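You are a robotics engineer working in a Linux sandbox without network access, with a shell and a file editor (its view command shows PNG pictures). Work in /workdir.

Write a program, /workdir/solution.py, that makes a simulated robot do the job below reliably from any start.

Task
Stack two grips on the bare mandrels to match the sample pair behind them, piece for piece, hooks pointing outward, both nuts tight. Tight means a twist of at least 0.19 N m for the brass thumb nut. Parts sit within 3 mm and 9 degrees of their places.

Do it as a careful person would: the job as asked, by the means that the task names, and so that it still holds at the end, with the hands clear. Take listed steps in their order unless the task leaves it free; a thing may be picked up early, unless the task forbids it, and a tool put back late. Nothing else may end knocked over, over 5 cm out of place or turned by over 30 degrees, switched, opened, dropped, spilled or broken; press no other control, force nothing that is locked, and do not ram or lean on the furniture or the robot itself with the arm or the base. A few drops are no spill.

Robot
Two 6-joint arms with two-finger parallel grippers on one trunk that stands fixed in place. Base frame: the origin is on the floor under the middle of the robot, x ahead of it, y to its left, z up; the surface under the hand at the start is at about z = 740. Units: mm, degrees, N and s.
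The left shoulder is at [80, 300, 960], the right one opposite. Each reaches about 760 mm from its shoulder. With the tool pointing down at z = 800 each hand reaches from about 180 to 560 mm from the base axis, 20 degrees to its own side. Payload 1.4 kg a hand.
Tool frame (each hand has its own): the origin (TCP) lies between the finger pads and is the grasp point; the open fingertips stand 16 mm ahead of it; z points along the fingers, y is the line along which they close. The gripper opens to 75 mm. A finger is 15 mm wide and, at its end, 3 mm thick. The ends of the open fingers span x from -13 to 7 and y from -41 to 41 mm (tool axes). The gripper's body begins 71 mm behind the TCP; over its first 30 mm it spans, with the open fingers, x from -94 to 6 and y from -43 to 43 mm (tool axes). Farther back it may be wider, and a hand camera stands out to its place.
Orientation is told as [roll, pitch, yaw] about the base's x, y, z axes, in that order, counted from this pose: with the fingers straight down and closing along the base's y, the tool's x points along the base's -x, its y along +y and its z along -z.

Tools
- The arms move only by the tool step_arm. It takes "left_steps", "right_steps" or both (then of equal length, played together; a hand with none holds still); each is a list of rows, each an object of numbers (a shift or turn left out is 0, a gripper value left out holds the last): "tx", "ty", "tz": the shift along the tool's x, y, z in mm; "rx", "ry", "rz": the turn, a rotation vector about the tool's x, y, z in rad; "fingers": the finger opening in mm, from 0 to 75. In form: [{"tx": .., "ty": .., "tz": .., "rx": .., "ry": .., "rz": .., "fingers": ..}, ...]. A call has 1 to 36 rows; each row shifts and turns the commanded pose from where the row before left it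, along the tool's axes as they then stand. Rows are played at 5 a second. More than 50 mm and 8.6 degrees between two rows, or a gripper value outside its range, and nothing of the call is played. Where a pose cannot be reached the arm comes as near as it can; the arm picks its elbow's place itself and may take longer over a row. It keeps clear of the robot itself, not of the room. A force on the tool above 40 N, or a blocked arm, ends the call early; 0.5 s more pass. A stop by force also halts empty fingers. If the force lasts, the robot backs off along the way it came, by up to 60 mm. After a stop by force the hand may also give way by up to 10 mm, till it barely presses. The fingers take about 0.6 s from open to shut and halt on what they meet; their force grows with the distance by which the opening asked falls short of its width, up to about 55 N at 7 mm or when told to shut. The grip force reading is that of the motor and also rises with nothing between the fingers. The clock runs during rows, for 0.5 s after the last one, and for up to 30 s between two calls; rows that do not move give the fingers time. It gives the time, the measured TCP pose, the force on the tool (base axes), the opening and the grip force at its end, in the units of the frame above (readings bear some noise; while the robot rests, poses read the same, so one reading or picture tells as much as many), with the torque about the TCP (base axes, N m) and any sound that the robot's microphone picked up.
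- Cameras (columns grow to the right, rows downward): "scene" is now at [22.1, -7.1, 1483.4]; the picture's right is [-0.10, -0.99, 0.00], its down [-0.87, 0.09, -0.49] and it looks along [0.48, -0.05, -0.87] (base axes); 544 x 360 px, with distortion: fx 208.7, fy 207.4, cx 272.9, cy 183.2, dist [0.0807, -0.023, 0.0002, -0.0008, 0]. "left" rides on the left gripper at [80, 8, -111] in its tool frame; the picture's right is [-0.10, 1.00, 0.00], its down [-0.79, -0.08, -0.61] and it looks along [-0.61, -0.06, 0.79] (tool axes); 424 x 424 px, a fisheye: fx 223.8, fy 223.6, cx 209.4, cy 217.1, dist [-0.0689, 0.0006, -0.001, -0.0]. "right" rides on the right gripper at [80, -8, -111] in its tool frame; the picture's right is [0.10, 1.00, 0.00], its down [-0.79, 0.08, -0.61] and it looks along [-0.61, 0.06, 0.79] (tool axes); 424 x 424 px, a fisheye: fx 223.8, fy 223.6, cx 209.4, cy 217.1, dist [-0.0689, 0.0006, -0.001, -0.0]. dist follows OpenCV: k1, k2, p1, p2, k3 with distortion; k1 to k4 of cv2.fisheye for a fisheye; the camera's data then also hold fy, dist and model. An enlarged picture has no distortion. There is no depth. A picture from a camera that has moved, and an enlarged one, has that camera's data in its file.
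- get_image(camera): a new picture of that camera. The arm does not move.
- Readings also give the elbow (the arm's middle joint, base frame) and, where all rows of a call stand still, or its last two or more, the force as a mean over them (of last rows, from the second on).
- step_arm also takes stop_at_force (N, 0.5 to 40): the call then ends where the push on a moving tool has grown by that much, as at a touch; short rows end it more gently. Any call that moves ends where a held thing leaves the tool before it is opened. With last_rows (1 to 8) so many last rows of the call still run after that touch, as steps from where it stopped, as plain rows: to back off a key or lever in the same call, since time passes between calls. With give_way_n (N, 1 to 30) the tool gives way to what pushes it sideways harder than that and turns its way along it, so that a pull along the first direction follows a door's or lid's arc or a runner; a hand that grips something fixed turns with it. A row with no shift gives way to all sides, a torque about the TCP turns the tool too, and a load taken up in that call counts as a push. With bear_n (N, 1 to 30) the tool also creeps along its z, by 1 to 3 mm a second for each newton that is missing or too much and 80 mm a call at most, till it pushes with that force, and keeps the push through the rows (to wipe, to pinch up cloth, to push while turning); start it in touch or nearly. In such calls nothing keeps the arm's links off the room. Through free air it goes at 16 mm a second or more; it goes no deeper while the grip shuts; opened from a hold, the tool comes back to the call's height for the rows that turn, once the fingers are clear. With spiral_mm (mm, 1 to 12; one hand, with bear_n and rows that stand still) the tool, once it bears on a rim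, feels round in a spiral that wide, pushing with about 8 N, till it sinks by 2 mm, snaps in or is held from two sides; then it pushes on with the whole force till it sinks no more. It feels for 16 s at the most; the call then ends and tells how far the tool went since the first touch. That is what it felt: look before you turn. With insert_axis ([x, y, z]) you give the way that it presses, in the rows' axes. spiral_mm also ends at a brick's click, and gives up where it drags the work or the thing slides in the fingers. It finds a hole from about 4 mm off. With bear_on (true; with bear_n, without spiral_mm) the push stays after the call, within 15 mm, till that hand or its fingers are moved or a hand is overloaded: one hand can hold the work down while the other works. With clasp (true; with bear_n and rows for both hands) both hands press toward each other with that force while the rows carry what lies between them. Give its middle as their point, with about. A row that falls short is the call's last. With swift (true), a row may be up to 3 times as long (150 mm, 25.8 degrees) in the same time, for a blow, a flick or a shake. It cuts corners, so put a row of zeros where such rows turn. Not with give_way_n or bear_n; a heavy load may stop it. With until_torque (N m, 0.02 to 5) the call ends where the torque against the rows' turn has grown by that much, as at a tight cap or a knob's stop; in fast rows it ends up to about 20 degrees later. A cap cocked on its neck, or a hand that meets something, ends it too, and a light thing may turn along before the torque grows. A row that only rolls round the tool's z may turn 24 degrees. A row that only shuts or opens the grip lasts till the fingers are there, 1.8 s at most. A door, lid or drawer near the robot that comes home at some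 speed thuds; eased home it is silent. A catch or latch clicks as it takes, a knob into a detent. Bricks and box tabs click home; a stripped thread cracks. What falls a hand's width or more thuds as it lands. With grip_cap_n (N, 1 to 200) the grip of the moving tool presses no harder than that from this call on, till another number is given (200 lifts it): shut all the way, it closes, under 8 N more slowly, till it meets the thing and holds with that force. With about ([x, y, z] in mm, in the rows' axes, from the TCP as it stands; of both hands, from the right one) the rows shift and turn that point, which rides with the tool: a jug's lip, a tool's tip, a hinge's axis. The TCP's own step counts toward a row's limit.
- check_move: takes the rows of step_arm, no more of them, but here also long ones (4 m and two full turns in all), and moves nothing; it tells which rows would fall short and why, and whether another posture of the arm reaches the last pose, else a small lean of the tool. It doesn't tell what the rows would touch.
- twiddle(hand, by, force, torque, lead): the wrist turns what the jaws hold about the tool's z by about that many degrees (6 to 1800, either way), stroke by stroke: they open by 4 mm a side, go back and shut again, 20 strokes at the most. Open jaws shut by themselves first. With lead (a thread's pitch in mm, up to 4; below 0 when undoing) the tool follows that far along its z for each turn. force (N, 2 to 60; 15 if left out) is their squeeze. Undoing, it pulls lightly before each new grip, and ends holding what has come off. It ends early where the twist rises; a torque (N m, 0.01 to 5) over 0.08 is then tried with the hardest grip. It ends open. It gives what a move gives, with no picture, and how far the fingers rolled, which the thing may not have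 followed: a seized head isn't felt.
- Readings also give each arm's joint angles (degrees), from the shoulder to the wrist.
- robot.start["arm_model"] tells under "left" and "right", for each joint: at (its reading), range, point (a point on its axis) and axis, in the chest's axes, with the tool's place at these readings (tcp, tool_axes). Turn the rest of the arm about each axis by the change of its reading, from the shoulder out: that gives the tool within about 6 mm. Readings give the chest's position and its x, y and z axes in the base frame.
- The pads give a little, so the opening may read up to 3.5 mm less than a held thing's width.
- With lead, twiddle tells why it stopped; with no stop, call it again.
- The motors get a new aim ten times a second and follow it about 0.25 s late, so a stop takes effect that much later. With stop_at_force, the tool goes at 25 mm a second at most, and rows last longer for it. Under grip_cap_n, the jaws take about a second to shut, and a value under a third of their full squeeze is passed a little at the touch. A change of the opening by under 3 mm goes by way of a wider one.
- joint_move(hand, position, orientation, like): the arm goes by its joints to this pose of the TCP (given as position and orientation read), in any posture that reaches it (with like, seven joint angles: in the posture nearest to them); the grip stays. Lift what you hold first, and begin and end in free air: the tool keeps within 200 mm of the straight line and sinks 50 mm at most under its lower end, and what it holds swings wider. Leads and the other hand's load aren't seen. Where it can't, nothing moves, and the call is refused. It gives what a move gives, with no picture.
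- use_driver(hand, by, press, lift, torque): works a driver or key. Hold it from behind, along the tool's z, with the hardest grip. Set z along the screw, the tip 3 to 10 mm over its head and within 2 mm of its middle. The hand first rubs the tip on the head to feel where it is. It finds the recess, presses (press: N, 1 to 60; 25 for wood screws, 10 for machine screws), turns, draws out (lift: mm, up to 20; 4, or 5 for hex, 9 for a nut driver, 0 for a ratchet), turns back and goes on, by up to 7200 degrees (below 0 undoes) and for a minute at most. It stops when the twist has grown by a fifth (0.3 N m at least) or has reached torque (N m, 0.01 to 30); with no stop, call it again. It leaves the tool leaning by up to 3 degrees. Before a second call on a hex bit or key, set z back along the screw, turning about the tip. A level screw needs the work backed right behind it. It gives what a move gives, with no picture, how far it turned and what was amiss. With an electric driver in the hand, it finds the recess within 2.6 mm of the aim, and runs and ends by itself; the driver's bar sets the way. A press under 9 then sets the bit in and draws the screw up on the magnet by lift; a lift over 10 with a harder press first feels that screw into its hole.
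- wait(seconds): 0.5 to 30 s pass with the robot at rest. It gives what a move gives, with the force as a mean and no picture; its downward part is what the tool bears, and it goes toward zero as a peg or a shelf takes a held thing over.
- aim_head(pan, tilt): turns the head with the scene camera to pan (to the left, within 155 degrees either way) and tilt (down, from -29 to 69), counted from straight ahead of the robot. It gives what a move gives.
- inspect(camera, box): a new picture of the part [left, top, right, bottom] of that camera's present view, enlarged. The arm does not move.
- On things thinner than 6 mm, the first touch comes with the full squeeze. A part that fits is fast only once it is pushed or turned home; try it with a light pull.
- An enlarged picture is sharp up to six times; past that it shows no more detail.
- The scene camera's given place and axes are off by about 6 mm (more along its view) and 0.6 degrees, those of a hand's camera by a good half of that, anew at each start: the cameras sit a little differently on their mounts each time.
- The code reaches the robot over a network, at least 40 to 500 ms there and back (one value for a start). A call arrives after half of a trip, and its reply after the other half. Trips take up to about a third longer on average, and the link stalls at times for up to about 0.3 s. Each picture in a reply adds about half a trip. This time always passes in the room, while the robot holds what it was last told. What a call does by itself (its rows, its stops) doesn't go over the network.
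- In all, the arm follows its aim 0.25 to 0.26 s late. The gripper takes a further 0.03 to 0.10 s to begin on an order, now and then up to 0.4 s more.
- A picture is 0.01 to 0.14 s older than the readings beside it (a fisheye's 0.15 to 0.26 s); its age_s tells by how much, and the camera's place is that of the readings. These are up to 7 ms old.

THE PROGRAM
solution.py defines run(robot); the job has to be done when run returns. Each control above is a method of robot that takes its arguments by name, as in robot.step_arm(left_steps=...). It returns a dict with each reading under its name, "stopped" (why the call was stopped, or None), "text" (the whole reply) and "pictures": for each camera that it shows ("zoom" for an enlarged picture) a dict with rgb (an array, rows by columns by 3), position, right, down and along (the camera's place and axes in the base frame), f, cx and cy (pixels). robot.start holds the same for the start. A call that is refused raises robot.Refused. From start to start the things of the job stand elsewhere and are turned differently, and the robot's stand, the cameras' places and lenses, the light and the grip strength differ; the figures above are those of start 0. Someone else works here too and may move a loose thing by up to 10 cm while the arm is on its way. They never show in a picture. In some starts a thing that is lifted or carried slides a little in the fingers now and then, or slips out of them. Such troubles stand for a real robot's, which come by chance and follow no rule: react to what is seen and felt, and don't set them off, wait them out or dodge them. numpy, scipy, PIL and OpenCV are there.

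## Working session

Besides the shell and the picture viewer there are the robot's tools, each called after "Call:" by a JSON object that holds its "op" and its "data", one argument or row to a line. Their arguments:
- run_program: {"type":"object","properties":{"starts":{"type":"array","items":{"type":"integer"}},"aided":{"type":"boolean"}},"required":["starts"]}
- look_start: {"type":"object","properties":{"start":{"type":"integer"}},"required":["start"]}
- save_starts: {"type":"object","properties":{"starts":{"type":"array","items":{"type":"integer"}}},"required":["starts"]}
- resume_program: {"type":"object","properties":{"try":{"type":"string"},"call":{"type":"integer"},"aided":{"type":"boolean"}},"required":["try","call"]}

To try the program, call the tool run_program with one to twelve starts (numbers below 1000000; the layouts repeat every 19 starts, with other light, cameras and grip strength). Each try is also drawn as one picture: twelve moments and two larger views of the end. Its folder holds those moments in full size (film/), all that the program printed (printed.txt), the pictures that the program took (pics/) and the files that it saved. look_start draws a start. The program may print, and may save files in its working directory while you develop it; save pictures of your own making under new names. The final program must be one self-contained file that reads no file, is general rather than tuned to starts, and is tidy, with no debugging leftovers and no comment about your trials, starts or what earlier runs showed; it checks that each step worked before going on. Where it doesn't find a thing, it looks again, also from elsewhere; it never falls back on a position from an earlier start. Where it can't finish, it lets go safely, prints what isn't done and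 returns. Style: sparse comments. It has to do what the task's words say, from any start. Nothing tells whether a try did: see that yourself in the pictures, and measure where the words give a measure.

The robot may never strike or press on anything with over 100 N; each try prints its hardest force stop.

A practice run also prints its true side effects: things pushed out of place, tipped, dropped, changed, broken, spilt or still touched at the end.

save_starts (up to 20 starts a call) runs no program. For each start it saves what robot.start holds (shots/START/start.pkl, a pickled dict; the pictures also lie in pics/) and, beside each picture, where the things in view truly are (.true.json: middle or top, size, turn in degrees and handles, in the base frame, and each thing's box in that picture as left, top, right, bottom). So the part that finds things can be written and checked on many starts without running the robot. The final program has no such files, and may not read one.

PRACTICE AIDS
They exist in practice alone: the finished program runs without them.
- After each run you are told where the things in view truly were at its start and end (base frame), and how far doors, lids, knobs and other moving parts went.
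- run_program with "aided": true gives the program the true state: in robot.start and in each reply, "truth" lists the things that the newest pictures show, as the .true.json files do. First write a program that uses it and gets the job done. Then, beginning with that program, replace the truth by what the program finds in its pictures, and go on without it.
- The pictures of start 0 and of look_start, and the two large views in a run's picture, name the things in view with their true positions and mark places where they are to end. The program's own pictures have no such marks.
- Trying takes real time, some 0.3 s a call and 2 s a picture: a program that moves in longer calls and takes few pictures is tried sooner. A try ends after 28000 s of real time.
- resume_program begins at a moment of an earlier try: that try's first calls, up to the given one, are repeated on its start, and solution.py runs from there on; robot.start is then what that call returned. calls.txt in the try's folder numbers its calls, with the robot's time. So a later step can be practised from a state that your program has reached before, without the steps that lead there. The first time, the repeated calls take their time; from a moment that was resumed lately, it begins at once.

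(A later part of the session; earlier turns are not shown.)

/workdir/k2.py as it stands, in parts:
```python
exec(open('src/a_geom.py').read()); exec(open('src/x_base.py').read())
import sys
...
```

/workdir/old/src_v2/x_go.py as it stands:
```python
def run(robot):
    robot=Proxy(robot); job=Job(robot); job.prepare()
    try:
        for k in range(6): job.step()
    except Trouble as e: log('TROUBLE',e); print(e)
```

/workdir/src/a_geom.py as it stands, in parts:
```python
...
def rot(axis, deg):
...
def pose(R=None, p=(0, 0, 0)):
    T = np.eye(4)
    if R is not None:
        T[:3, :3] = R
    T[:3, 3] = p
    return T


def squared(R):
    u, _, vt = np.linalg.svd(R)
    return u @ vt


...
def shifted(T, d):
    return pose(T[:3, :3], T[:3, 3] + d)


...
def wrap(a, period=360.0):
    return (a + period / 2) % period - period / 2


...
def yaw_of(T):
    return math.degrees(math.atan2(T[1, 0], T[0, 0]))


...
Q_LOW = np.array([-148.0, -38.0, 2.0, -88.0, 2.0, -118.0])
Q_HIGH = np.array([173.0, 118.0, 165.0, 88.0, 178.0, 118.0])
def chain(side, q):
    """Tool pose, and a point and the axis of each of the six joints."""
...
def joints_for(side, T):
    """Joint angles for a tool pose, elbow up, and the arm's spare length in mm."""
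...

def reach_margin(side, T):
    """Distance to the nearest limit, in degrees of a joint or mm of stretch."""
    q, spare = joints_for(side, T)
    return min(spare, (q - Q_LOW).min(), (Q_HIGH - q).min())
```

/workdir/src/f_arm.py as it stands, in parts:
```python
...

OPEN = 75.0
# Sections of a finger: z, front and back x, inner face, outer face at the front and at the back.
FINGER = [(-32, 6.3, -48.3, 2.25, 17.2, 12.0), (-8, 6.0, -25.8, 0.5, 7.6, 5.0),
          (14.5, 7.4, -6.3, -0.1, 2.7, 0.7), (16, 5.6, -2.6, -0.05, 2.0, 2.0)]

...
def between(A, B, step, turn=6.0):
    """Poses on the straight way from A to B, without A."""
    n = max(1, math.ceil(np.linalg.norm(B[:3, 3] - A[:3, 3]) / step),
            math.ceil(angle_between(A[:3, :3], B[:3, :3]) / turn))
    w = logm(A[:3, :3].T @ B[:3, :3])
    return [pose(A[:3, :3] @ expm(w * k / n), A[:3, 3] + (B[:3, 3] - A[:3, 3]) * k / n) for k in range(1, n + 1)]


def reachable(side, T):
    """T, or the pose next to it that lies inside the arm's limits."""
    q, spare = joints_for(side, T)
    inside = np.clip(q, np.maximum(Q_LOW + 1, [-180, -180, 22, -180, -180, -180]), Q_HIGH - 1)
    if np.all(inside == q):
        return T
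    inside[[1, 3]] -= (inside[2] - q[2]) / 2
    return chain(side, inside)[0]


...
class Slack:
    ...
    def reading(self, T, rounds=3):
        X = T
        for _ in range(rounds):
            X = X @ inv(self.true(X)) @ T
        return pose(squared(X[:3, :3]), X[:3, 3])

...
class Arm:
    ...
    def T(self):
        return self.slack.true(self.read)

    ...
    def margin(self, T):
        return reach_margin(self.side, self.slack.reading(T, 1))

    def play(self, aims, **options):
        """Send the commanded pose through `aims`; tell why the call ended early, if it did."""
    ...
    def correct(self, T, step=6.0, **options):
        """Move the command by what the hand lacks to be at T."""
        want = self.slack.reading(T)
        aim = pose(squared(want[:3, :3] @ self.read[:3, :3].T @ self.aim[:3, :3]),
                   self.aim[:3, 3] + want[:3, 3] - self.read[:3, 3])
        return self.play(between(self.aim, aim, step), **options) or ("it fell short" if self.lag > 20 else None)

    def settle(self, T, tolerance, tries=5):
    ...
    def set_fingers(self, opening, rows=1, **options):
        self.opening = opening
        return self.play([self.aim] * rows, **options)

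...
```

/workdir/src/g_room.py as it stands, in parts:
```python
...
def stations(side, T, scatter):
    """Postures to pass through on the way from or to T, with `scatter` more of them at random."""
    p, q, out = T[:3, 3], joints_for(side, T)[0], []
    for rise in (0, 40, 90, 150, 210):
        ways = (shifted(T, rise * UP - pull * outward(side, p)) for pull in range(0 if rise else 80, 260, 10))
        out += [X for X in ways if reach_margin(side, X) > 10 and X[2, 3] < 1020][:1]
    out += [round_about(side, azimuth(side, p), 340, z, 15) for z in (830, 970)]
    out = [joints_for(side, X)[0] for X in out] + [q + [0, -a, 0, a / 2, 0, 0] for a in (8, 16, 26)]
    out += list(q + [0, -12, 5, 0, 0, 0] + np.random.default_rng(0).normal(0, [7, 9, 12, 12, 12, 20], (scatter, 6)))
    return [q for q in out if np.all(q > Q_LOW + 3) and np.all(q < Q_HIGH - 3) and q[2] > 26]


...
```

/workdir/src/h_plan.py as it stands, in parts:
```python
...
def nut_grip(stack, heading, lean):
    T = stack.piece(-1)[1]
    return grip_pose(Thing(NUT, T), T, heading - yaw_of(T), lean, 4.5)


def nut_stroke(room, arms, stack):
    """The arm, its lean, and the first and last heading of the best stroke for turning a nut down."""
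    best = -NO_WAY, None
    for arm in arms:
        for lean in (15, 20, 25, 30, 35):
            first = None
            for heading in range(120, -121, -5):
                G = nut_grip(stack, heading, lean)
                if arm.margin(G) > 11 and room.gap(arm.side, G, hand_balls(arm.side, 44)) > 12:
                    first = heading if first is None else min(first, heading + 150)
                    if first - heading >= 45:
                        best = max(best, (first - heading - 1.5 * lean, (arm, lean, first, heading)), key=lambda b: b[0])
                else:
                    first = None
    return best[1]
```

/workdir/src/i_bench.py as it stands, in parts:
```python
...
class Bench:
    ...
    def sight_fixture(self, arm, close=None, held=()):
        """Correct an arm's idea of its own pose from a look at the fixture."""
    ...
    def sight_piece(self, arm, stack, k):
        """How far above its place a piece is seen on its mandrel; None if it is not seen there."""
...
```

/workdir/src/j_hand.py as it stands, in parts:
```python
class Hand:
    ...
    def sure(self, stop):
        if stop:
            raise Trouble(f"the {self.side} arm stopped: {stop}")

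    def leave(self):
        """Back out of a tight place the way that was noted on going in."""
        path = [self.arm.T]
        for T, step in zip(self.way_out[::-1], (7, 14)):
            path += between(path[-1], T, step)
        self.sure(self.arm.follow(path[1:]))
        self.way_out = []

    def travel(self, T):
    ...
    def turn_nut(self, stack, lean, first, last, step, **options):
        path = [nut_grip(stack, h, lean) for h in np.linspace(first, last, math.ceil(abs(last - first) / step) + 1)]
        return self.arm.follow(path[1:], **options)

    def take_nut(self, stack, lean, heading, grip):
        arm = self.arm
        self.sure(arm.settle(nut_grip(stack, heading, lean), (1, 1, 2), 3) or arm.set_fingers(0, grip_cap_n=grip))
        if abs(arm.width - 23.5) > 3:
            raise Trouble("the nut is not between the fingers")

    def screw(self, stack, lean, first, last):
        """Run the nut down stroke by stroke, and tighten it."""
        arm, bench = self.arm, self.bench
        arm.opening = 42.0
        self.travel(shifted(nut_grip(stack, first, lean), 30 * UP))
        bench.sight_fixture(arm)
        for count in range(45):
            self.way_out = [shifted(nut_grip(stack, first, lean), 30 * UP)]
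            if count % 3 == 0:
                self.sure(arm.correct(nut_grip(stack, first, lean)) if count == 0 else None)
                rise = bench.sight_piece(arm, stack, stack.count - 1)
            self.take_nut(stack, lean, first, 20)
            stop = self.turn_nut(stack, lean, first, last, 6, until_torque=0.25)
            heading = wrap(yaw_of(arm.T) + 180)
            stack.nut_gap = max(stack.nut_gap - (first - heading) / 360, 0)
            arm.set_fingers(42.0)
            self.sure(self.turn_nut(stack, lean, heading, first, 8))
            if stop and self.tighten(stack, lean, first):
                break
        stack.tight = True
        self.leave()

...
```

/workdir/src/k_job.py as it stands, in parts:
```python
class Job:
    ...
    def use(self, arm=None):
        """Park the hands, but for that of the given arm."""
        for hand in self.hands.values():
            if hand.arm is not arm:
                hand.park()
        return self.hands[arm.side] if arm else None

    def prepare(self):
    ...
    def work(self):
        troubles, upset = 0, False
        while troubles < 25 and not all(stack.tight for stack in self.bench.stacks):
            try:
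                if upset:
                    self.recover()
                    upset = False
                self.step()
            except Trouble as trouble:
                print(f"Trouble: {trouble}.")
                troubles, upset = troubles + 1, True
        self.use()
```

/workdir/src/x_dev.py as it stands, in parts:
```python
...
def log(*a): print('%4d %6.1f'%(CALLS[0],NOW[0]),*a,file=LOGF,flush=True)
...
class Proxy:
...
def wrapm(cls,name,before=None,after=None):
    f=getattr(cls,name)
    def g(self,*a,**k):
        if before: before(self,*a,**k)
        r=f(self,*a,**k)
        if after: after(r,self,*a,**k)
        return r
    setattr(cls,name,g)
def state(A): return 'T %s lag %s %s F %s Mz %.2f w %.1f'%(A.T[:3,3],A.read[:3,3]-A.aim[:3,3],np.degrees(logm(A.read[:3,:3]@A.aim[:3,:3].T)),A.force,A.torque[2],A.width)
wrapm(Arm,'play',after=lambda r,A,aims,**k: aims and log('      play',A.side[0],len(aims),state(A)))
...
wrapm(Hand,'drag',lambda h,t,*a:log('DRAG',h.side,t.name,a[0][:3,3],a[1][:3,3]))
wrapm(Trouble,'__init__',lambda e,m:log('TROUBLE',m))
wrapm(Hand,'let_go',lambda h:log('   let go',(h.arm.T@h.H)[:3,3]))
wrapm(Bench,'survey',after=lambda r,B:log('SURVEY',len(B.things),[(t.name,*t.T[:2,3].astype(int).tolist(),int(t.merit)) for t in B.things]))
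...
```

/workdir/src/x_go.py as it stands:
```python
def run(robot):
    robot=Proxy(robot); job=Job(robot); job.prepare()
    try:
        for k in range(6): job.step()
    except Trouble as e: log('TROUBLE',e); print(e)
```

```bash
cd /workdir; cat src/e_things.py src/e_scene.py src/b_cam.py
```

```text
# ------------------------------------------------------------- the loose parts

# Mean and spread of a top face's brightness, redness and yellowness against the bench top, as logarithms.
TINTS = {
    "brass": ((-0.40, 0.12, 0.70), (0.45, 0.08, 0.14)),
    "steel": ((-0.05, -0.15, -0.18), (0.28, 0.06, 0.06)),
    "black": ((-0.70, -0.06, -0.11), (0.20, 0.06, 0.06)),
    "white": ((0.50, -0.15, -0.16), (0.12, 0.06, 0.06)),
    "red": ((-0.35, 0.87, -0.04), (0.20, 0.16, 0.08)),
    "dark": ((-0.40, 0.18, -0.05), (0.15, 0.05, 0.05)),
    "pale": ((0.31, -0.03, 0.09), (0.11, 0.06, 0.05)),
}
FLANKS = {
    "brass": ((-0.90, 0.26, 1.00), (0.35, 0.10, 0.25)),
    "steel": ((-0.65, 0.02, 0.03), (0.25, 0.05, 0.05)),
    "black": ((-0.90, -0.02, -0.02), (0.20, 0.06, 0.06)),
    "white": ((0.40, -0.08, -0.07), (0.20, 0.05, 0.05)),
    "red": ((-0.45, 0.80, 0.02), (0.20, 0.20, 0.10)),
    "dark": ((-0.60, 0.20, -0.02), (0.20, 0.05, 0.05)),
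    "pale": ((0.10, 0.07, 0.16), (0.22, 0.05, 0.05)),
}
KINDS = [("brass", "ferrule"), ("steel", "ferrule"), ("brass", "ring"), ("black", "ring"), ("white", "ring"),
         ("red", "ring"), ("dark", "long block"), ("pale", "short block"), ("dark", "pommel"), ("pale", "pommel"),
         ("brass", "nut")]
NUT = ("brass", "nut")


class Thing:
    def __init__(self, kind, T, merit=0.0):
        self.kind, self.T, self.merit, self.checked = kind, T, merit, None
        self.tint, self.shape = kind
        self.body, self.name = SHAPES[self.shape], " ".join(kind)

    @property
    def middle(self):
        return apply(self.T, self.body.points.mean(0))


class Stack:
    """A mandrel, the kinds that belong on it from the foot up, and how many of them are on."""

    def __init__(self, plate, side, kinds, count=0):
        self.side, self.kinds, self.count = side, kinds, count
        self.foot = plate @ at(y=SIDES[side] * MANDREL_Y, yaw=90 * SIDES[side])
        self.nut_gap, self.tight = 0.0, False

    def seat(self, k):
        return sum(SHAPES[shape].height for _, shape in self.kinds[:k])

    def piece(self, k):
        return SHAPES[self.kinds[k][1]], self.foot @ at(z=self.seat(k) + self.nut_gap * (self.kinds[k] == NUT))

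    def pieces(self, finished=False):
        return [self.piece(k) for k in range(len(self.kinds) if finished else self.count)]

    @property
    def wanted(self):
        return self.kinds[self.count:]


def tint_of(colour, bench):
    d = np.log(colour + 5.0) - np.log(bench + 5.0)
    return np.stack([d.mean(-1), d[..., 0] - d[..., 1], d[..., 1] - d[..., 2]], -1)


def face_tint(view, shape, T):
    """The tint of a part's top face against the bench round it."""
    height = SHAPES[shape].height
    face = view.colours(apply(T, disc(height, 7.5) if shape == "nut" else oval(height, -12, 12, 9.5)))
    bench = view.colours(np.vstack([disc(TABLE_Z, r) for r in (36, 48, 60)]) + T[:3, 3] * [1, 1, 0])
    return tint_of(np.median(face, 0), np.median(bench, 0)) if len(face) and len(bench) else np.full(3, 9.0)


def misfit(tint, model):
    return (((tint - model[0]) / model[1]) ** 2).sum(-1)


def yaws_of(shape, step):
    return np.arange(0, {"nut": 1, "pommel": 360}.get(shape, 180), step)


def odd_spots(view, fixed):
    """Pixels at which something stands out from the bench top, the plainest first."""
    small = cv2.resize(view.rgb, None, fx=0.25, fy=0.25, interpolation=cv2.INTER_AREA).astype(np.uint8)
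    bench = cv2.resize(cv2.medianBlur(small, 35), view.rgb.shape[1::-1]).astype(np.float32)
    odd = np.minimum(np.linalg.norm(tint_of(view.smooth, bench) / np.float32([0.13, 0.04, 0.045]), axis=2), 4)
    for body, T in fixed:
        for piece in body.pieces:
            if apply(inv(view.C) @ T, piece)[:, 2].min() > 5:
                hull = cv2.convexHull(view.pixels(apply(T, piece)).astype(np.int32))
                cv2.fillConvexPoly(odd, hull, 0)
                cv2.polylines(odd, [hull], True, 0, 5)
    scale = view.scale(view.on_plane([view.lens.cx, view.lens.cy], TABLE_Z))
    odd = cv2.GaussianBlur(odd, (0, 0), 5 * scale)
    peaks = np.argwhere((odd >= cv2.dilate(odd, np.ones((int(16 * scale),) * 2, np.uint8))) & (odd > 1.5))
    return peaks[np.argsort(-odd[tuple(peaks.T)])][:, ::-1].astype(float)


def identify(view, uv):
    """For each kind of part, the one that best explains the edges and the tint near a pixel."""
    guesses = {}
    for shape, body in SHAPES.items():
        middle = view.on_plane(uv, TABLE_Z + 0.6 * body.height)
        poses = [at(*middle[:2], TABLE_Z, yaw) @ at(x=-body.points[:, 0].mean()) for yaw in yaws_of(shape, 15)]
        reach = (26 if shape == "pommel" else 18) * view.scale(middle)
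        for T in search(view, body, poses, reach, 2, 3, True):
            fit = refine([view], body, T, (5, 5, 0.1, 0.1, 0.1, 10), (3, 2, 1.3, 1))
            tint = face_tint(view, shape, fit.T)
            for kind in KINDS:
                merit = fit.merit - 1.5 * misfit(tint, TINTS[kind[0]])
                if kind[1] == shape and fit.score > 0.3 and (kind not in guesses or merit > guesses[kind].merit):
                    guesses[kind] = Thing(kind, fit.T, merit)
    return sorted(guesses.values(), key=lambda t: -t.merit)


def find_things(view, fixed):
    """The loose parts in an enlarged picture, each as a list of guesses; `fixed` are the other bodies."""
    view, found = view.behind(fixed), []
    for uv in odd_spots(view, fixed)[:30]:
        p = view.on_plane(uv, TABLE_Z + 8)
        near = min(math.hypot(p[0] - 60, p[1] - 300 * s) for s in (1, -1))
        clear = view.behind([(g[0].body, g[0].T) for g in found], 3).visible(apply(inv(view.C), [p]), 8)[0]
        if clear and near < 850 and p[0] > 190:
            guesses = identify(view, uv)
            if guesses and guesses[0].merit > 4:
                found.append(guesses)
    return found


def sort_out(sightings, wanted):
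    """One thing for each place, with the kinds shared out so that they match the wanted ones."""
    places = []
    for guesses in sorted(sightings, key=lambda g: -g[0].merit):
        if all(np.linalg.norm((guesses[0].middle - g[0].middle)[:2]) > 26 for g in places):
            places.append(guesses)
    things = [g[0] for g in places]
    worth = np.array([[max([t.merit - g[0].merit + 10 + 0.01 * t.merit for t in g if t.kind == kind] + [0])
                       for kind in wanted] for g in places]).reshape(len(places), len(wanted))
    for i, k in zip(*optimize.linear_sum_assignment(-worth)):
        if worth[i, k] > 0:
            things[i] = next(t for t in places[i] if t.kind == wanted[k])
    return things


def read_stack(view, foot):
    """The kinds in a finished grip from the foot up, and how badly they explain its colours."""
    bench = np.median(view.colours(np.vstack([disc(TABLE_Z, r) for r in (90, 100)]) + foot[:3, 3] * [1, 1, 0]), 0)
    flank = np.array([[[-14, y, z] for y in range(-7, 8, 2)] for z in np.arange(-3, TIP_Z) + 0.5])
    tints = tint_of(np.median(view.sample(view.pixels(apply(foot, flank))), 1), bench)
    sums = {name: np.r_[0, np.cumsum(np.minimum(misfit(tints, model), 16))] for name, model in FLANKS.items()}
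    readings = []
    for first in range(7):
        ways = {0: (0.0, [])}
        for z in range(0, int(THREAD_Z), 4):
            for kind in KINDS[:-1] if z in ways else []:
                top = z + int(SHAPES[kind[1]].height)
                if top <= TIP_Z - 12:
                    cost = ways[z][0] + 10 + sums[kind[0]][first + top] - sums[kind[0]][first + z]
                    ways[top] = min(ways.get(top, (np.inf,)), (cost, ways[z][1] + [kind]))
        readings += [(cost / top, kinds + [NUT]) for top, (cost, kinds) in ways.items() if top > THREAD_Z]
    return min(readings)[::-1]


# ------------------------------------------------------------------ the bench

TABLE_Z = 740.0
PLATE_H = 16.0
MANDREL_Y = 60.0
TIP_Z, THREAD_Z = 144.0, 124.0
LABEL_X = -35.0

# A plate's origin is midway between its mandrels on its top; x points away from the robot.
LABEL = Outline(oblong(0, 11, 55) + [LABEL_X, 0, 0])
PLATE = Solid([oblong(z, 42, 114.5) + [-8.5, 0, 0] for z in (-PLATE_H, 0)], gap=12.0)
BAR = Solid([oblong(0, 3, 6), oblong(THREAD_Z - 7, 3, 6), oblong(THREAD_Z, 2.4, 3)], rims=False, gap=3.0)
THREAD = Solid([disc(THREAD_Z, 3), disc(TIP_Z - 2, 3), disc(TIP_Z, 1.7)], rims=False, gap=1.0, floor=False)
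BOLT = Solid([disc(z, 6.5, 6) for z in (0, 4)], gap=3.0)


def at(x=0.0, y=0.0, z=0.0, yaw=0.0):
    return pose(rot("z", yaw), (x, y, z))


def fixture_members():
    members = [(LABEL, at()), (PLATE, at())]
    for s in (1, -1):
        members += [(BAR, at(y=s * MANDREL_Y)), (THREAD, at(y=s * MANDREL_Y)), (BOLT, at(y=s * 100, yaw=30))]
    return members


def plan_view(view, z, xs, ys):
    X = np.stack([*np.meshgrid(xs, ys, indexing="ij"), np.full((len(xs), len(ys)), z)], -1)
    uv = view.pixels(X)
    return view.sample(uv, view.rgb), view.lens.holds(uv)


def find_labels(view):
    """Rough poses of the two labelled plates, the nearer one first, from a whole scene picture."""
    res = 3.0
    xs, ys = np.arange(250, 950, res), np.arange(-700, 700, res)
    plan, seen = plan_view(view, TABLE_Z + PLATE_H, xs, ys)
    pale = np.log(plan[..., 1:].mean(2) + 10).astype(np.float32)
    u, v = np.meshgrid(np.arange(-12, 13) * res, np.arange(-26, 27) * res, indexing="ij")
    yaws, maps = np.arange(-30, 31, 5), []
    for yaw in yaws:
        a, b = (np.stack([u, v], -1) @ rot("z", yaw)[:2, :2]).transpose(2, 0, 1)

        def mean(mask):
            return cv2.filter2D(pale, -1, (mask / mask.sum()).astype(np.float32))

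        inner = [mean((np.abs(a) < 9) & (np.abs(b - c) < 17)) for c in (-36, 0, 36)]
        outer = [mean((np.abs(a - c) < 4) & (np.abs(b) < w)) for c, w in ((-19, 50), (19, 30))]
        outer += [mean((np.abs(a) < 9) & (np.abs(b - c) < 6)) for c in (-67, 67)]
        maps.append(np.mean(inner, 0) + np.min(inner, 0) - 2 * np.max(outer, 0))
    best = np.max(maps, 0) * cv2.erode(seen.astype(np.uint8), np.ones((25, 53), np.uint8))
    peaks = np.argwhere((best >= cv2.dilate(best, np.ones((25, 25), np.uint8))) & (best > 0.12))
    found = [(best[i, j], at(xs[i], ys[j], TABLE_Z + PLATE_H, yaws[np.argmax([m[i, j] for m in maps])])
              @ at(x=-LABEL_X)) for i, j in peaks]
    pairs = [(min(a[0], b[0]), a[1], b[1]) for a in found for b in found
             if 120 < (inv(a[1]) @ b[1])[0, 3] < 420 and abs((inv(a[1]) @ b[1])[1, 3]) < 150]
    return max(pairs, key=lambda p: p[0])[1:] if pairs else None


def fit_plate(view, members, roughs):
    """A plate's level pose from an enlarged picture."""
    body = Group(members)
    poses = search(view, body, [T @ at(yaw=a) for T in roughs for a in range(-20, 21, 2)], 60, 2, 6, True)
    fit = max((refine([view], body, T, (10, 10, 0.1, 0.1, 0.1, 3)) for T in poses), key=lambda f: f.score)
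    return at(*fit.T[:2, 3], TABLE_Z + PLATE_H, yaw_of(fit.T)) if fit.score > 0.35 else None


# ----------------------------------------------------------------- cameras

class Lens:
    def __init__(self, pic):
        self.fx, self.fy = pic["f"], pic.get("fy", pic["f"])
        self.cx, self.cy = pic["cx"], pic["cy"]
        self.model, self.k = pic.get("model"), pic.get("dist")
        self.h, self.w = pic["rgb"].shape[:2]

    def project(self, d):
        """Pixels of points given in the camera's own frame."""
        d = np.asarray(d, float)
        k = self.k
        if self.model == "fisheye":
            r = np.hypot(d[..., 0], d[..., 1]) + 1e-9
            t = np.arctan2(r, d[..., 2])
            g = t * (1 + k[0] * t ** 2 + k[1] * t ** 4 + k[2] * t ** 6 + k[3] * t ** 8) / r
            x, y = d[..., 0] * g, d[..., 1] * g
        else:
            z = np.maximum(d[..., 2], 1e-3)
            x, y = d[..., 0] / z, d[..., 1] / z
            if self.model == "radial":
                r2 = np.minimum(x * x + y * y, 3.0)
                g = 1 + k[0] * r2 + k[1] * r2 ** 2 + k[4] * r2 ** 3
                x, y = (x * g + 2 * k[2] * x * y + k[3] * (r2 + 2 * x * x),
                        y * g + 2 * k[3] * x * y + k[2] * (r2 + 2 * y * y))
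        return np.stack([self.cx + self.fx * x, self.cy + self.fy * y], -1)

    def holds(self, uv, border=0.0):
        return ((uv[..., 0] >= border) & (uv[..., 0] <= self.w - 1 - border)
                & (uv[..., 1] >= border) & (uv[..., 1] <= self.h - 1 - border))


def camera_pose(pic):
    return pose(squared(np.array([pic["right"], pic["down"], pic["along"]]).T), pic["position"])
```

```bash
cd /workdir; cat src/c_shape.py src/d_fit.py
```

```text
# ------------------------------------------------------------------ shapes

def oval(z, back, front, half, power=2.35, n=40):
    u = (np.arange(n) + 0.5) * 2 * np.pi / n
    x, y = (np.sign(v) * np.abs(v) ** (2 / power) for v in (np.cos(u), np.sin(u)))
    return np.c_[(front + back) / 2 + x * (front - back) / 2, y * half, np.full(n, float(z))]


def oblong(z, a, b):
    return np.array([[a, b, z], [-a, b, z], [-a, -b, z], [a, -b, z]], float)


def along_edges(A, B, gap):
    """Points about `gap` apart on the segments A-B, their directions and their shares of length."""
    if not len(A):
        return np.zeros((0, 3)), np.zeros((0, 3)), np.zeros(0)
    length = np.linalg.norm(B - A, axis=1)
    n = np.maximum(1, np.round(length / gap)).astype(int)
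    i = np.repeat(np.arange(len(A)), n)
    t = (np.arange(n.sum()) - np.repeat(np.cumsum(n) - n, n) + 0.5) / n[i]
    return A[i] + (B - A)[i] * t[:, None], unit(B - A)[i], length[i] / n[i] / gap


def hull_planes(points):
    planes = spatial.ConvexHull(np.reshape(points, (-1, 3))).equations
    return np.unique(planes.round(3), axis=0)


def hidden_by(planes, P, eye, grow=0.0):
    """Whether a convex body, grown by `grow`, lies between the points and the eye."""
    at = P @ planes[:, :3].T + planes[:, 3] - grow
    slope = (eye - P) @ planes[:, :3].T
    t = -at / np.where(np.abs(slope) < 1e-9, 1e-9, slope)
    enter = np.maximum(np.where(slope < 0, t, 0.0).max(1), 0.0)
    return enter < np.minimum(np.where(slope >= 0, t, 1.0).min(1), 1.0)


class Solid:
    """A body lofted through rings of points, with sharp rims and flat markings on its ends."""

    def __init__(self, rings, marks=(), rims=True, gap=2.0, cuts=(), floor=True):
        self.V = V = np.array(rings, float)
        self.next = np.roll(V, -1, 1)
        self.normal = np.cross(self.next[:-1] - V[1:], self.next[1:] - V[:-1])
        self.middle = (V[:-1] + V[1:] + self.next[:-1] + self.next[1:]) / 4
        self.marks, self.rims, self.gap, self.floor = marks, rims, gap, floor
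        bounds = [0, *cuts, len(V) - 1]
        self.pieces = [V[a:b + 1].reshape(-1, 3) for a, b in zip(bounds, bounds[1:])]
        self.hulls = [hull_planes(p) for p in self.pieces]
        self.points = V.reshape(-1, 3)
        self.height = self.points[:, 2].max()

    def hides(self, P, eye, grow=0.0):
        return np.any([hidden_by(h, P, eye, grow) for h in self.hulls], axis=0)

    def edges(self, eye):
        V = self.V
        side = np.einsum("kjd,kjd->kj", self.normal, eye - self.middle) > 0
        below, above = eye[2] < V[0, 0, 2], eye[2] > V[-1, 0, 2]
        n = V.shape[1]
        facing = np.vstack([np.full(n, below), side, np.full(n, above)])
        level = facing[:-1] != facing[1:]
        if self.rims:
            level[0] |= below
            level[-1] |= above
        level[0] &= self.floor
        upright = side != np.roll(side, 1, 1)
        A, B = [V[level], V[:-1][upright]], [self.next[level], V[1:][upright]]
        P, D, W = along_edges(np.vstack(A), np.vstack(B), self.gap)
        if len(self.hulls) > 1:
            keep = ~self.hides(P, eye, -0.8)
            P, D, W = P[keep], D[keep], W[keep]
        for mark in self.marks:
            if above if mark[0, 2] > V[0, 0, 2] else below:
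                p, d, w = along_edges(mark, np.roll(mark, -1, 0), self.gap / 2)
                P, D, W = np.vstack([P, p]), np.vstack([D, d]), np.r_[W, w]
        return P, D, W


class Outline:
    """A flat polygon, seen from above."""

    def __init__(self, corners, gap=3.0):
        self.found = along_edges(corners, np.roll(corners, -1, 0), gap)
        self.points, self.pieces, self.hulls = corners, [], []

    def edges(self, eye):
        return self.found

    def hides(self, P, eye, grow=0.0):
        return np.zeros(len(P), bool)


class Group:
    """Placed bodies that hide each other."""

    def __init__(self, members):
        self.members = list(members)
        self.points = np.vstack([apply(T, b.points) for b, T in self.members])

    def edges(self, eye):
        parts = []
        for k, (body, T) in enumerate(self.members):
            P, D, W = body.edges(apply(inv(T), eye))
            parts.append((apply(T, P), D @ T[:3, :3].T, W, np.full(len(P), k)))
        P, D, W, owner = (np.concatenate(a) for a in zip(*parts))
        keep = np.ones(len(P), bool)
        for k, (body, T) in enumerate(self.members):
            ask = keep & (owner != k)
            keep[ask] = ~body.hides(apply(inv(T), P[ask]), apply(inv(T), eye), -0.3)
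        return P[keep], D[keep], W[keep]


def slotted(levels, **options):
    height = levels[-1][0]
    return Solid([oval(*level) for level in levels], [oblong(0, 6.5, 3.5), oblong(height, 6.5, 3.5)], **options)


def barrel(height, swell):
    t = np.linspace(0, 1, 7 if swell else 2)
    return slotted([(height * a, -18 - g, 18 + g, 14 + g) for a, g in zip(t, swell * np.sin(np.pi * t))])


def disc(z, radius, n=24):
    return oval(z, -radius, radius, radius, 2.0, n)


# A part's origin is the middle of its slot on the underside; x runs along the slot, toward the hook.
SHAPES = {
    "ring": barrel(8, 0),
    "ferrule": barrel(16, 0),
    "short block": barrel(28, 1),
    "long block": barrel(40, 2),
    "pommel": slotted([(0, -18, 18, 14), (6, -18, 19, 14), (12, -18, 24, 14.5), (18, -18, 36, 15), (24, -18, 43, 15),
                       (29, -17.5, 40, 14.5), (32, -16, 30, 13)], rims=False, cuts=(2,)),
    "nut": Solid([disc(z, r, 40) for z, r in ((0, 10.8), (1.2, 12.1), (10.8, 12.1), (12, 10.8))],
                 [disc(0, 3.2, 16), disc(12, 3.2, 16)], gap=1.5),
}


# ----------------------------------------------------- fitting shapes to edges

EDGE = 0.045    # slope of relative brightness per pixel that counts as half an edge


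def cone(d):
    """Axis and half angle of a cone from the origin round the points."""
    axis = unit(d.mean(0))
    return axis, math.acos(np.clip((unit(d) @ axis).min(), -1, 1))


class View:
    """A picture and the pose of its camera in the frame in which things are fitted."""

    def __init__(self, pic, C=None):
        self.lens = Lens(pic)
        self.C = camera_pose(pic) if C is None else C
        self.rgb = pic["rgb"].astype(np.float32)
        self.smooth = cv2.GaussianBlur(self.rgb, (0, 0), 0.8)
        self.maps, self.screens = {}, []

    def pixels(self, P):
        return self.lens.project(apply(inv(self.C), P))

    def on_plane(self, uv, z):
        uv = np.asarray(uv, float)
        ray = np.stack([(uv[..., 0] - self.lens.cx) / self.lens.fx, (uv[..., 1] - self.lens.cy) / self.lens.fy,
                        np.ones(uv.shape[:-1])], -1) @ self.C[:3, :3].T
        return self.C[:3, 3] + ray * ((z - self.C[2, 3]) / ray[..., 2:])

    def scale(self, p):
        """Pixels per mm at a point."""
        return self.lens.fx / max(apply(inv(self.C), p)[2], 1.0)

    def sample(self, uv, image=None):
        m = np.asarray(uv, np.float32).reshape(len(uv), -1, 2)
        out = cv2.remap(self.smooth if image is None else image, m[..., 0], m[..., 1], cv2.INTER_LINEAR,
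                        borderMode=cv2.BORDER_REPLICATE)
        return out.reshape(*np.shape(uv)[:-1], -1)

    def behind(self, items, grow=1.0):
        """This view, with placed bodies that hide what lies behind them."""
        view = copy.copy(self)
        view.screens = list(self.screens)
        for body, T in items:
            X = inv(self.C) @ T
            for piece, planes in zip(body.pieces, body.hulls):
                normals = planes[:, :3] @ X[:3, :3].T
                view.screens.append((np.c_[normals, planes[:, 3] - normals @ X[:3, 3] - grow], *cone(apply(X, piece))))
        return view

    def visible(self, d, border=3.0):
        """Which points, given in the camera's frame, show in the picture."""
        keep = self.lens.holds(self.lens.project(d), border) & (d[:, 2] > 5)
        rays = unit(d)
        for planes, axis, spread in self.screens:
            ask = keep & (rays @ axis > math.cos(spread + 0.03))
            if ask.any():
                keep[ask] = ~hidden_by(planes, d[ask], np.zeros(3))
        return keep

    def colours(self, P):
        """The colours at those of the points that show."""
        P = P[self.visible(apply(inv(self.C), P))]
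        return self.sample(self.pixels(P)) if len(P) else np.zeros((0, 3))

    def outline(self, body, T, border=3.0):
        """The body's edge points, their pixels, normals in the picture and weights."""
        P, D, W = body.edges(apply(inv(T), self.C[:3, 3]))
        X = inv(self.C) @ T
        d = apply(X, P)
        uv = self.lens.project(d)
        tangent = self.lens.project(apply(X, P + 0.1 * D)) - uv
        length = np.linalg.norm(tangent, axis=1)
        W = W * np.minimum(1.0, length * np.linalg.norm(d, axis=1) / (0.1 * self.lens.fx))
        keep = self.visible(d, border)
        return P[keep], uv[keep], unit(tangent[keep][:, ::-1] * [1, -1]), W[keep]

    def edge_maps(self, step):
        """Edge strength for twelve directions, on a grid of `step` pixels."""
        if step not in self.maps:
            img = cv2.GaussianBlur(self.rgb, (0, 0), max(0.7, 0.5 * step))
            level = cv2.blur(img.mean(2), (2 * step + 3,) * 2) + 25.0
            gx, gy = (cv2.Sobel(img, cv2.CV_32F, *o, scale=0.125 * step ** 0.6) for o in ((1, 0), (0, 1)))
            xx, xy, yy = (((a * b).mean(2) / level ** 2)[::step, ::step] for a, b in ((gx, gx), (gx, gy), (gy, gy)))
            maps = []
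            for a in np.arange(12) * np.pi / 12:
                c, s = math.cos(a), math.sin(a)
                across = np.maximum(c * c * xx + 2 * c * s * xy + s * s * yy, 0)
                r = np.sqrt(across) * (across / (xx + yy + 1e-9)) ** 3
                maps.append(cv2.GaussianBlur((r / (r + EDGE)).astype(np.float32), (0, 0), 0.7))
            self.maps[step] = np.array(maps)
        return self.maps[step]

    def slide(self, body, T, reach, step):
        """Edge support of the outline for every shift of it by up to `reach` pixels."""
        maps = self.edge_maps(step)
        _, uv, normal, W = self.outline(body, T, -reach)
        n = int(reach / step) + 1
        total = np.zeros((2 * n + 1, 2 * n + 1), np.float32)
        bins = np.round(np.arctan2(normal[:, 1], normal[:, 0]) / (np.pi / 12)).astype(int) % 12
        for (u, v), k, w in zip(np.round(uv / step).astype(int), bins, W.astype(np.float32)):
            patch = maps[k, max(v - n, 0):max(v + n + 1, 0), max(u - n, 0):max(u + n + 1, 0)]
            top, left = max(n - v, 0), max(n - u, 0)
            total[top:top + patch.shape[0], left:left + patch.shape[1]] += w * patch
        return total / (W.sum() + 1e-6), n

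    def edge_offsets(self, uv, normal, width):
        """Offset along each normal of the likeliest edge, and that edge's strength."""
        n = int(2.5 * width) + 3
        s = np.arange(-n, n + 1.0)
        side = normal[:, ::-1] * [1, -1]
        grid = uv[:, None, None] + s[:, None, None] * normal[:, None, None] \
            + np.array([-2.0, 0.0, 2.0])[:, None] * side[:, None, None]
        colour = self.sample(grid).mean(2)
        slope = np.sqrt(((colour[:, 2:] - colour[:, :-2]) ** 2).mean(2)) / 2
        level = ndimage.uniform_filter1d(colour.mean(2), 7, axis=1)[:, 2:-2] + 25.0
        mid = slope[:, 1:-1]
        strength = mid / level / (mid / level + EDGE)
        peak = (mid >= slope[:, :-2]) & (mid > slope[:, 2:])
        merit = peak * strength ** 1.5 * np.exp(-0.5 * (s[2:-2] / width) ** 2)
        i, k = np.arange(len(uv)), merit.argmax(1)
        a, b, c = slope[i, k], slope[i, k + 1], slope[i, k + 2]
        fine = np.clip(0.5 * (a - c) / np.minimum(a - 2 * b + c, -1e-6), -0.5, 0.5)
        return s[2:-2][k] + fine, strength[i, k] * peak[i, k]


def moved(T, x):
    """T after a shift x[:3] (mm) and a turn x[3:] (degrees) in its own axes."""
    return T @ pose(expm(np.radians(x[3:])), x[:3])


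def offset(A, B):
    D = inv(A) @ B
    return np.r_[D[:3, 3], np.degrees(logm(D[:3, :3]))]


class Fit:
    """A pose, the mean edge support of its outline, that outline's visible length and its information."""

    def __init__(self, T, score=0.0, length=0.0, info=np.zeros((6, 6))):
        self.T, self.score, self.length, self.info = T, score, length, info
        self.merit = length * (score - 0.25)


def refine(views, body, T, sigma, widths=(5, 3, 2, 1.3, 1), anchor=None):
    """Pull a body's pose onto the pictures' edges; `sigma` says how far it may stray from `anchor`."""
    anchor = T if anchor is None else anchor
    prior = np.diag(1.0 / np.asarray(sigma, float) ** 2)
    for width in widths:
        rows = []
        for view in views:
            P, uv, normal, W = view.outline(body, T)
            if len(P) < 4:
                continue
            gap, strength = view.edge_offsets(uv, normal, width)
            J = np.stack([((view.pixels(apply(moved(T, 0.01 * e), P)) - uv) * normal).sum(1) / 0.01
                          for e in np.eye(6)], 1)
            rows.append((J, gap, strength, W))
        if not rows:
            return Fit(T)
        J, gap, strength, W = (np.concatenate(a) for a in zip(*rows))
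        x, away = np.zeros(6), offset(anchor, T)
        for tolerance in (width, 0.7 * width, 0.5 * width + 0.1):
            miss = gap - J @ x
            w = W * strength ** 2 / (1 + (miss / tolerance) ** 2) ** 2 / (0.5 + 0.5 * width) ** 2
            info = J.T @ (J * w[:, None])
            x = np.linalg.solve(info + prior, J.T @ (w * gap) - prior @ away)
        T = moved(T, x)
    support = W * strength * np.exp(-0.5 * ((gap - J @ x) / 0.9) ** 2)
    return Fit(T, support.sum() / W.sum(), W.sum(), info)


def search(view, body, poses, reach, step, keep=3, on_level=False):
    """The best few of the given poses, each shifted across the picture by up to `reach` pixels."""
    found = []
    for T in poses:
        total, n = view.slide(body, T, reach, step)
        peaks = np.argwhere(total >= cv2.dilate(total, np.ones((5, 5), np.uint8)))
        for v, u in peaks[np.argsort(-total[tuple(peaks.T)])[:2]]:
            found.append((total[v, u], T, step * np.array([u - n, v - n], float)))
    found.sort(key=lambda f: -f[0])
    out = []
    for _, T, shift in found[:keep]:
        p = apply(T, body.points.mean(0))
        ray = unit(p - view.C[:3, 3])
        axes = np.eye(3)[:2] if on_level else np.linalg.svd(ray[None])[2][1:]
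        J = (view.pixels(p + axes) - view.pixels(p)).T
        out.append(shifted(T, np.linalg.solve(J, shift) @ axes))
    return out


def locate(view, body, T, sigma, reach, turns=()):
    """The best fit within `reach` mm of T, tried from T and from T turned in the given ways."""
    poses = [T] + [moved(T, np.r_[0, 0, 0, turn]) for turn in turns]
    starts = [T] + search(view, body, poses, reach * view.scale(T[:3, 3]), 2, 3)
    return max((refine([view], body, X, sigma, anchor=T) for X in starts), key=lambda f: f.merit)
```

```bash
cd /workdir; cp -r src old/src_v3; python3 - <<'E'
import re
def sub(fn,a,b,n=1):
    s=open(fn).read(); assert a in s,(fn,a); open(fn,'w').write(s.replace(a,b,n))
sub('src/a_geom.py','''def reach_margin(side, T):
    """Distance to the nearest limit, in degrees of a joint or mm of stretch."""
    q, spare = joints_for(side, T)
    return min(spare, (q - Q_LOW).min(), (Q_HIGH - q).min())
''','''def wrist_room(q):
    """How much farther the wrist bends; that is the less, the more the arm is stretched."""
    return 79 + 0.2 * (q[2] - q[1]) - q[3]


def reach_margin(side, T):
    """Distance to the nearest limit, in degrees of a joint or mm of stretch."""
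    q, spare = joints_for(side, T)
    return min(spare, (q - Q_LOW).min(), (Q_HIGH - q).min(), wrist_room(q))
''')
sub('src/f_arm.py','''    if np.all(inside == q):
        return T
    inside[[1, 3]] -= (inside[2] - q[2]) / 2
''','''    if np.all(inside == q) and wrist_room(q) > 2:
        return T
    inside[[1, 3]] -= (inside[2] - q[2]) / 2
    inside[3] += min(wrist_room(inside) - 2, 0)
''')
sub('src/g_room.py','np.all(q < Q_HIGH - 3) and q[2] > 26]','np.all(q < Q_HIGH - 3) and q[2] > 26 and wrist_room(q) > 5]')
sub('src/f_arm.py','''        """Move the command by what the hand lacks to be at T."""
        want = self.slack.reading(T)
        aim = pose(squared(want[:3, :3] @ self.read[:3, :3].T @ self.aim[:3, :3]),
                   self.aim[:3, 3] + want[:3, 3] - self.read[:3, 3])
        return self.play(between(self.aim, aim, step), **options) or ("it fell short" if self.lag > 20 else None)
''','''        """Go to T, aiming each joint that has to move so far beyond its place as its friction takes."""
        want, now, aim = (joints_for(self.side, X)[0] for X in (self.slack.reading(T), self.read, self.aim))
        way = np.sign(want - now)
        lead = way * np.clip(way * (aim - now), STICK, 1.8 * STICK)
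        aim = chain(self.side, np.where(np.abs(want - now) > FINEST, want + lead, aim))[0]
        return self.play(between(self.aim, aim, step), **options) or ("it fell short" if self.lag > 20 else None)
''')
sub('src/f_arm.py','''OPEN = 75.0
''','''OPEN = 75.0
STICK = np.array([0.12, 0.38, 0.24, 0.25, 0.32, 0.28])      # by how many degrees a joint trails its aim
FINEST = np.array([0.05, 0.1, 0.1, 0.12, 0.12, 0.3])
''')
sub('src/h_plan.py','''                if arm.margin(G) > 11 and''','''                if arm.margin(G) > 9 and''')
sub('src/h_plan.py','''def nut_stroke(''','''def off_nut(stack, heading, lean):
    return shifted(nut_grip(stack, heading, lean), rot("z", heading) @ [-35, 0, 12])


def nut_stroke(''')
s=open('src/j_hand.py').read()
i=s.index('    def screw(self')
s=s[:i]+'''    def stroke(self, stack, lean, first, last, grip, step, torque):
        """Turn the nut on from the first heading, and come back to it; tell whether the torque was met."""
        arm = self.arm
        self.take_nut(stack, lean, first, grip)
        stop = self.turn_nut(stack, lean, first, last, step, until_torque=torque)
        heading = wrap(yaw_of(arm.T) + 180)
        stack.nut_gap = max(stack.nut_gap - (first - heading) / 360, 0)
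        self.sure(arm.set_fingers(42.0) or self.turn_nut(stack, lean, heading, first, 8))
        return stop is not None

    def screw(self, stack, lean, first, last):
        """Run the nut down stroke by stroke, and tighten it."""
        arm, bench = self.arm, self.bench
        middle = (first + last) / 2
        arm.opening = 42.0
        self.travel(off_nut(stack, middle, lean))
        bench.sight_fixture(arm)
        self.way_out = [off_nut(stack, middle, lean)]
        self.sure(arm.correct(nut_grip(stack, middle, lean)) or self.turn_nut(stack, lean, middle, first, 8))
        for count in range(45):
            if count % 3 == 0:
                bench.sight_piece(arm, stack, stack.count - 1)
            if self.stroke(stack, lean, first, last, 20, 6, 0.25) and self.tighten(stack, lean, first, last):
                break
        stack.tight = True
        self.sure(self.turn_nut(stack, lean, first, middle, 8))
        self.leave()

    def tighten(self, stack, lean, first, last):
        met = self.stroke(stack, lean, first, max(last, first - 70), 200, 2, 0.45)
        self.bench.sight_piece(self.arm, stack, stack.count - 1)
        return met
'''
open('src/j_hand.py','w').write(s)
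sub('src/x_dev.py',"""A.force,A.torque[2],A.width)""","""A.force,A.torque[2],A.width)+' Q '+' '.join('%.2f'%v for X in (A.read,A.aim) for v in joints_for(A.side,X)[0])""")
sub('src/x_dev.py',"""wrapm(Hand,'let_go',lambda h:log('   let go',(h.arm.T@h.H)[:3,3]))""","""wrapm(Hand,'let_go',lambda h:log('   let go',h.thing and (h.arm.T@h.H)[:3,3]))
wrapm(Arm,'correct',after=lambda r,A,T,*a,**k:log('      corr',A.T[:3,3]-T[:3,3]))
wrapm(Hand,'stroke',after=lambda r,h,s,*a:log('   stroke',r,a[-3:],'gap %.2f'%s.nut_gap))""")
E
cat fake.py | head -70; sed -n 1,40p dev.py
```

```text
from dev import *
import time
SEQ={'left':[('brass','ferrule'),('black','ring'),('white','ring'),('dark','long block'),('white','ring'),('black','ring'),('dark','pommel'),('brass','ring'),NUT],
'right':[('steel','ferrule'),('red','ring'),('pale','short block'),('black','ring'),('pale','short block'),('red','ring'),('pale','pommel'),NUT]}
ROWS=[0]; LINES=[]
def make(cls,d): o=cls.__new__(cls); o.__dict__.update(d); return o
def play(s,aims,**k):
    if not aims: return
    ROWS[0]+=len(aims)+4; s.aim=s.read=aims[-1]
    s.width=s.opening if s.opening else span(s.hand.thing,s.hand.H) if s.hand.thing else 28
Arm.play=play
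Slack.true=lambda s,T:T; Slack.reading=lambda s,T,r=0:T
Bench.sight_thing=lambda *a,**k:True; Bench.sight_fixture=lambda *a,**k:True; Hand.sight_held=lambda s:setattr(s.arm,'width',span(s.thing,s.H))
Bench.sight_piece=lambda *a:0
def screw(h,st,*a): LINES.append('   screw %s %s'%(h.side,a)); st.tight=True
Hand.screw=screw
_drag=Hand.drag
def drag(h,t,a,b,k): LINES.append('DRAG %s %s %s %s tilt %d m %.0f'%(h.side,t.name,a[:3,3],b[:3,3],180-tilt_of(a),h.arm.margin(a))); _drag(h,t,a,b,k)
Hand.drag=drag
_pick=Hand.pick
def pick(h,g): LINES.append('%s %s (%d,%d) %s p%d c%.1f'%(h.side[0],g.thing.name,*g.thing.T[:2,3],g.style,g.play,g.weigh(h.bench.room(g.thing)))); return _pick(h,g)
Hand.pick=pick
_sw=shortest_way
def shortest_way(room,side,nodes,balls,c,l):
    if c<24: LINES.append('   route retry %d'%c)
    return _sw(room,side,nodes,balls,c,l)
def build(F,S,things):
    job=make(Job,{}); B=job.bench=Bench(None); B.plate,B.sample=F,S; B.things=things
    B.stacks=[Stack(F,s,SEQ[s]) for s in SIDES]; B.samples=[Stack(S,s,SEQ[s],len(SEQ[s])) for s in SIDES]; job.hands={}
    for s in SIDES:
        arm=make(Arm,dict(side=s,slack=Slack(s),read=park_pose(s),aim=park_pose(s),opening=75,width=75,failures=[]))
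        job.hands[s]=arm.hand=make(Hand,dict(arm=arm,side=s,bench=B,thing=None,H=None,parked=True,way_out=[]))
    job.arms=[h.arm for h in job.hands.values()]; return job
if __name__=='__main__':
  for n in map(int,sys.argv[2:]):
    F,S,th=pickle.load(open('v/lay%d.pkl'%n,'rb')); job=build(F,S,[Thing(k,T) for k,T in th]); ROWS[0]=0; LINES.clear(); t0=time.time(); err=''
    try:
        for s in SIDES: job.use(job.hands[s].arm).get_bearings()
        for k in range(60):
            if not all(s.tight for s in job.bench.stacks): job.step()
    except Trouble as e: err=str(e)
    if sys.argv[1]=='v': print('\n'.join(LINES))
    print(n,[s.count for s in job.bench.stacks],'picks',sum(l[0]!=' ' for l in LINES),'retries',sum('retry' in l for l in LINES),'sim %.0f s'%(ROWS[0]/5),'cpu %.0f'%(time.time()-t0),err)
import glob, json, sys, pickle
for f in sorted(glob.glob('/workdir/src/[a-w]_*.py')): exec(compile(open(f).read(),f,'exec'))
exec(open('/workdir/src/x_base.py').read())
from mont import mont
np.set_printoptions(precision=2,suppress=True,linewidth=200)
def loadpic(fn):
    p=json.load(open(fn.replace('.png','.json'))); p['rgb']=cv2.imread(fn)[:,:,::-1].copy(); return p
def bgr(a): return np.ascontiguousarray(a[:,:,::-1])
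def rectify(pic,C,O,ex,ey,w,h,res):
    u,v=np.meshgrid((np.arange(int(w/res))+.5)*res-w/2,(np.arange(int(h/res))+.5)*res-h/2)
    X=np.asarray(O,float)+u[...,None]*np.asarray(ex,float)+v[...,None]*np.asarray(ey,float)
    uv=Lens(pic).project(apply(inv(C),X)).astype(np.float32)
    return bgr(cv2.remap(pic['rgb'],uv[...,0],uv[...,1],cv2.INTER_CUBIC))
def grid(im,res,step):
    h,w=im.shape[:2]; o=im.copy()
    for k in range(-40,41):
        x=int(round(w/2+k*step/res)); y=int(round(h/2+k*step/res))
        cv2.line(o,(x,0),(x,h),(255,255,0) if k else (0,0,255),1); cv2.line(o,(0,y),(w,y),(255,255,0) if k else (0,0,255),1)
    return cv2.addWeighted(im,.75,o,.25,0)
def draw(view,items,scale=1,gamma=1):
    im=bgr((255*(view.rgb/255)**gamma).astype(np.uint8)); im=cv2.resize(im,None,fx=scale,fy=scale,interpolation=cv2.INTER_CUBIC)
    for it in items:
        col=it[2] if len(it)>2 else (0,255,0)
        for u in view.outline(it[0],it[1])[1]:
            x,y=np.round((u+.5)*scale-.5).astype(int); im[y:y+1+(scale>1),x:x+1+(scale>1)]=col
    return im
def shape_of(name):
    return 'nut' if 'nut' in name else 'pommel' if 'pommel' in name else 'ferrule' if 'ferrule' in name else 'long block' if 'dark grip' in name else 'short block' if 'pale grip' in name else 'ring'
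def true_pose(t,hook=12.5):
    T=pose(rot('z',t['yaw']),t['centre'])
    return T@pose(None,[-hook if 'pommel' in t['name'] else 0,0,-t['size'][2]/2])
def fit_params(build,par,sig,obs,psig,iters=6,widths=(3,2,1.5,1.2,1,1),verbose=True):
    """build(par,k)->body ; obs = list of [views,T]; joint fit of shape parameters and poses"""
    names=list(par); x0=np.array([par[n] for n in names],float); x=x0.copy(); sg=np.array([sig.get(n,1.) for n in names]); anchors=[o[1] for o in obs]
    for it in range(iters):
        H=np.diag(1/sg**2); g=-(x-x0)/sg**2; wd=widths[min(it,len(widths)-1)]; sc=[]
        for k,o in enumerate(obs):
            b=build(dict(zip(names,x)),k); f=refine(o[0],b,o[1],psig,widths=(wd,wd),anchor=anchors[k]); o[1]=T=f.T; sc.append(f.score)
            bs=[build(dict(zip(names,x+0.05*e)),k) for e in np.eye(len(x))]
            Js=[];Jp=[];G=[];Ws=[]
```

```bash
cd /workdir; export OMP_NUM_THREADS=1; python3 - <<'E'
def sub(fn,a,b,n=1):
    s=open(fn).read(); assert a in s,(fn,a); open(fn,'w').write(s.replace(a,b,n))
sub('src/k_job.py','''            except Trouble as trouble:
                print(f"Trouble: {trouble}.")
                troubles, upset = troubles + 1, True
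        self.use()
''','''            except (Trouble, self.bench.robot.Refused) as trouble:
                print(f"Trouble: {trouble}.")
                troubles, upset = troubles + 1, True
        self.use()
''')
open('src/x_go.py','w').write('''def run(robot):
    robot=Proxy(robot); job=Job(robot); log(os.getcwd())
    try:
        job.prepare(); job.work()
    except Exception: log('CRASH',traceback.format_exc()); print(traceback.format_exc()[-600:])
    log('END real %.0f'%(time.time()-T0),[(s.count,s.tight) for s in job.bench.stacks])
''')
sub('src/x_dev.py',"wrapm(Trouble,'__init__'","print=lambda *a:None\nwrapm(Trouble,'__init__'")
E
(python3 fake.py v 19 20 21 22 23 > v/f1.txt 2>&1 &  python3 fake.py v 24 25 26 27 28 > v/f2.txt 2>&1; wait); grep -h -E "^[0-9]|screw|Error" v/f1.txt v/f2.txt
```

```text
19 [0, 0] picks 1 retries 0 sim 60 s cpu 4 something is under the fingers at the brass ferrule
20 [4, 5] picks 12 retries 0 sim 462 s cpu 24 something is under the fingers at the white ring
21 [0, 0] picks 1 retries 0 sim 47 s cpu 7 something is under the fingers at the pale short block
22 [0, 0] picks 1 retries 0 sim 60 s cpu 5 something is under the fingers at the pale pommel
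23 [0, 0] picks 1 retries 0 sim 60 s cpu 7 something is under the fingers at the red ring
24 [0, 0] picks 1 retries 0 sim 60 s cpu 4 something is under the fingers at the black ring
25 [0, 0] picks 1 retries 0 sim 48 s cpu 5 something is under the fingers at the steel ferrule
26 [2, 0] picks 3 retries 0 sim 137 s cpu 8 something is under the fingers at the white ring
27 [0, 0] picks 1 retries 0 sim 46 s cpu 5 something is under the fingers at the white ring
28 [0, 0] picks 1 retries 0 sim 59 s cpu 3 something is under the fingers at the steel ferrule
```

```bash
cd /workdir; export OMP_NUM_THREADS=1; sed -i 's/^ROWS=\[0\]; LINES=\[\]/ROWS=[0]; LINES=[]; STICK[:]=0/' fake.py
(python3 fake.py v 19 20 21 22 23 > v/f1.txt 2>&1 &  python3 fake.py v 24 25 26 27 28 > v/f2.txt 2>&1; wait); grep -h -E "^[0-9]|screw|Error" v/f1.txt v/f2.txt
```

```text
   screw right (30, 100, -40)
   screw left (30, 40, -100)
19 [9, 8] picks 25 retries 0 sim 882 s cpu 51 
   screw left (15, 115, -35)
   screw left (15, 95, -55)
20 [9, 8] picks 23 retries 0 sim 777 s cpu 45 
   screw left (30, 40, -95)
   screw right (30, 90, -35)
21 [9, 8] picks 25 retries 0 sim 834 s cpu 53 
   screw left (25, 50, -100)
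   screw right (35, 100, -30)
22 [9, 8] picks 28 retries 0 sim 954 s cpu 77 
   screw left (20, 50, -90)
   screw left (35, 25, -95)
23 [9, 8] picks 25 retries 0 sim 864 s cpu 71 
   screw right (35, 95, -40)
   screw left (30, 35, -90)
24 [9, 8] picks 27 retries 0 sim 917 s cpu 67 
   screw right (20, 95, -50)
   screw left (35, 30, -100)
25 [9, 8] picks 25 retries 0 sim 819 s cpu 40 
   screw left (15, 55, -95)
   screw left (30, 30, -95)
26 [9, 8] picks 25 retries 0 sim 870 s cpu 56 
   screw right (25, 90, -35)
   screw left (25, 35, -90)
27 [9, 8] picks 25 retries 0 sim 855 s cpu 61 
   screw right (20, 95, -45)
   screw left (35, 30, -95)
28 [9, 8] picks 25 retries 0 sim 913 s cpu 52 
```

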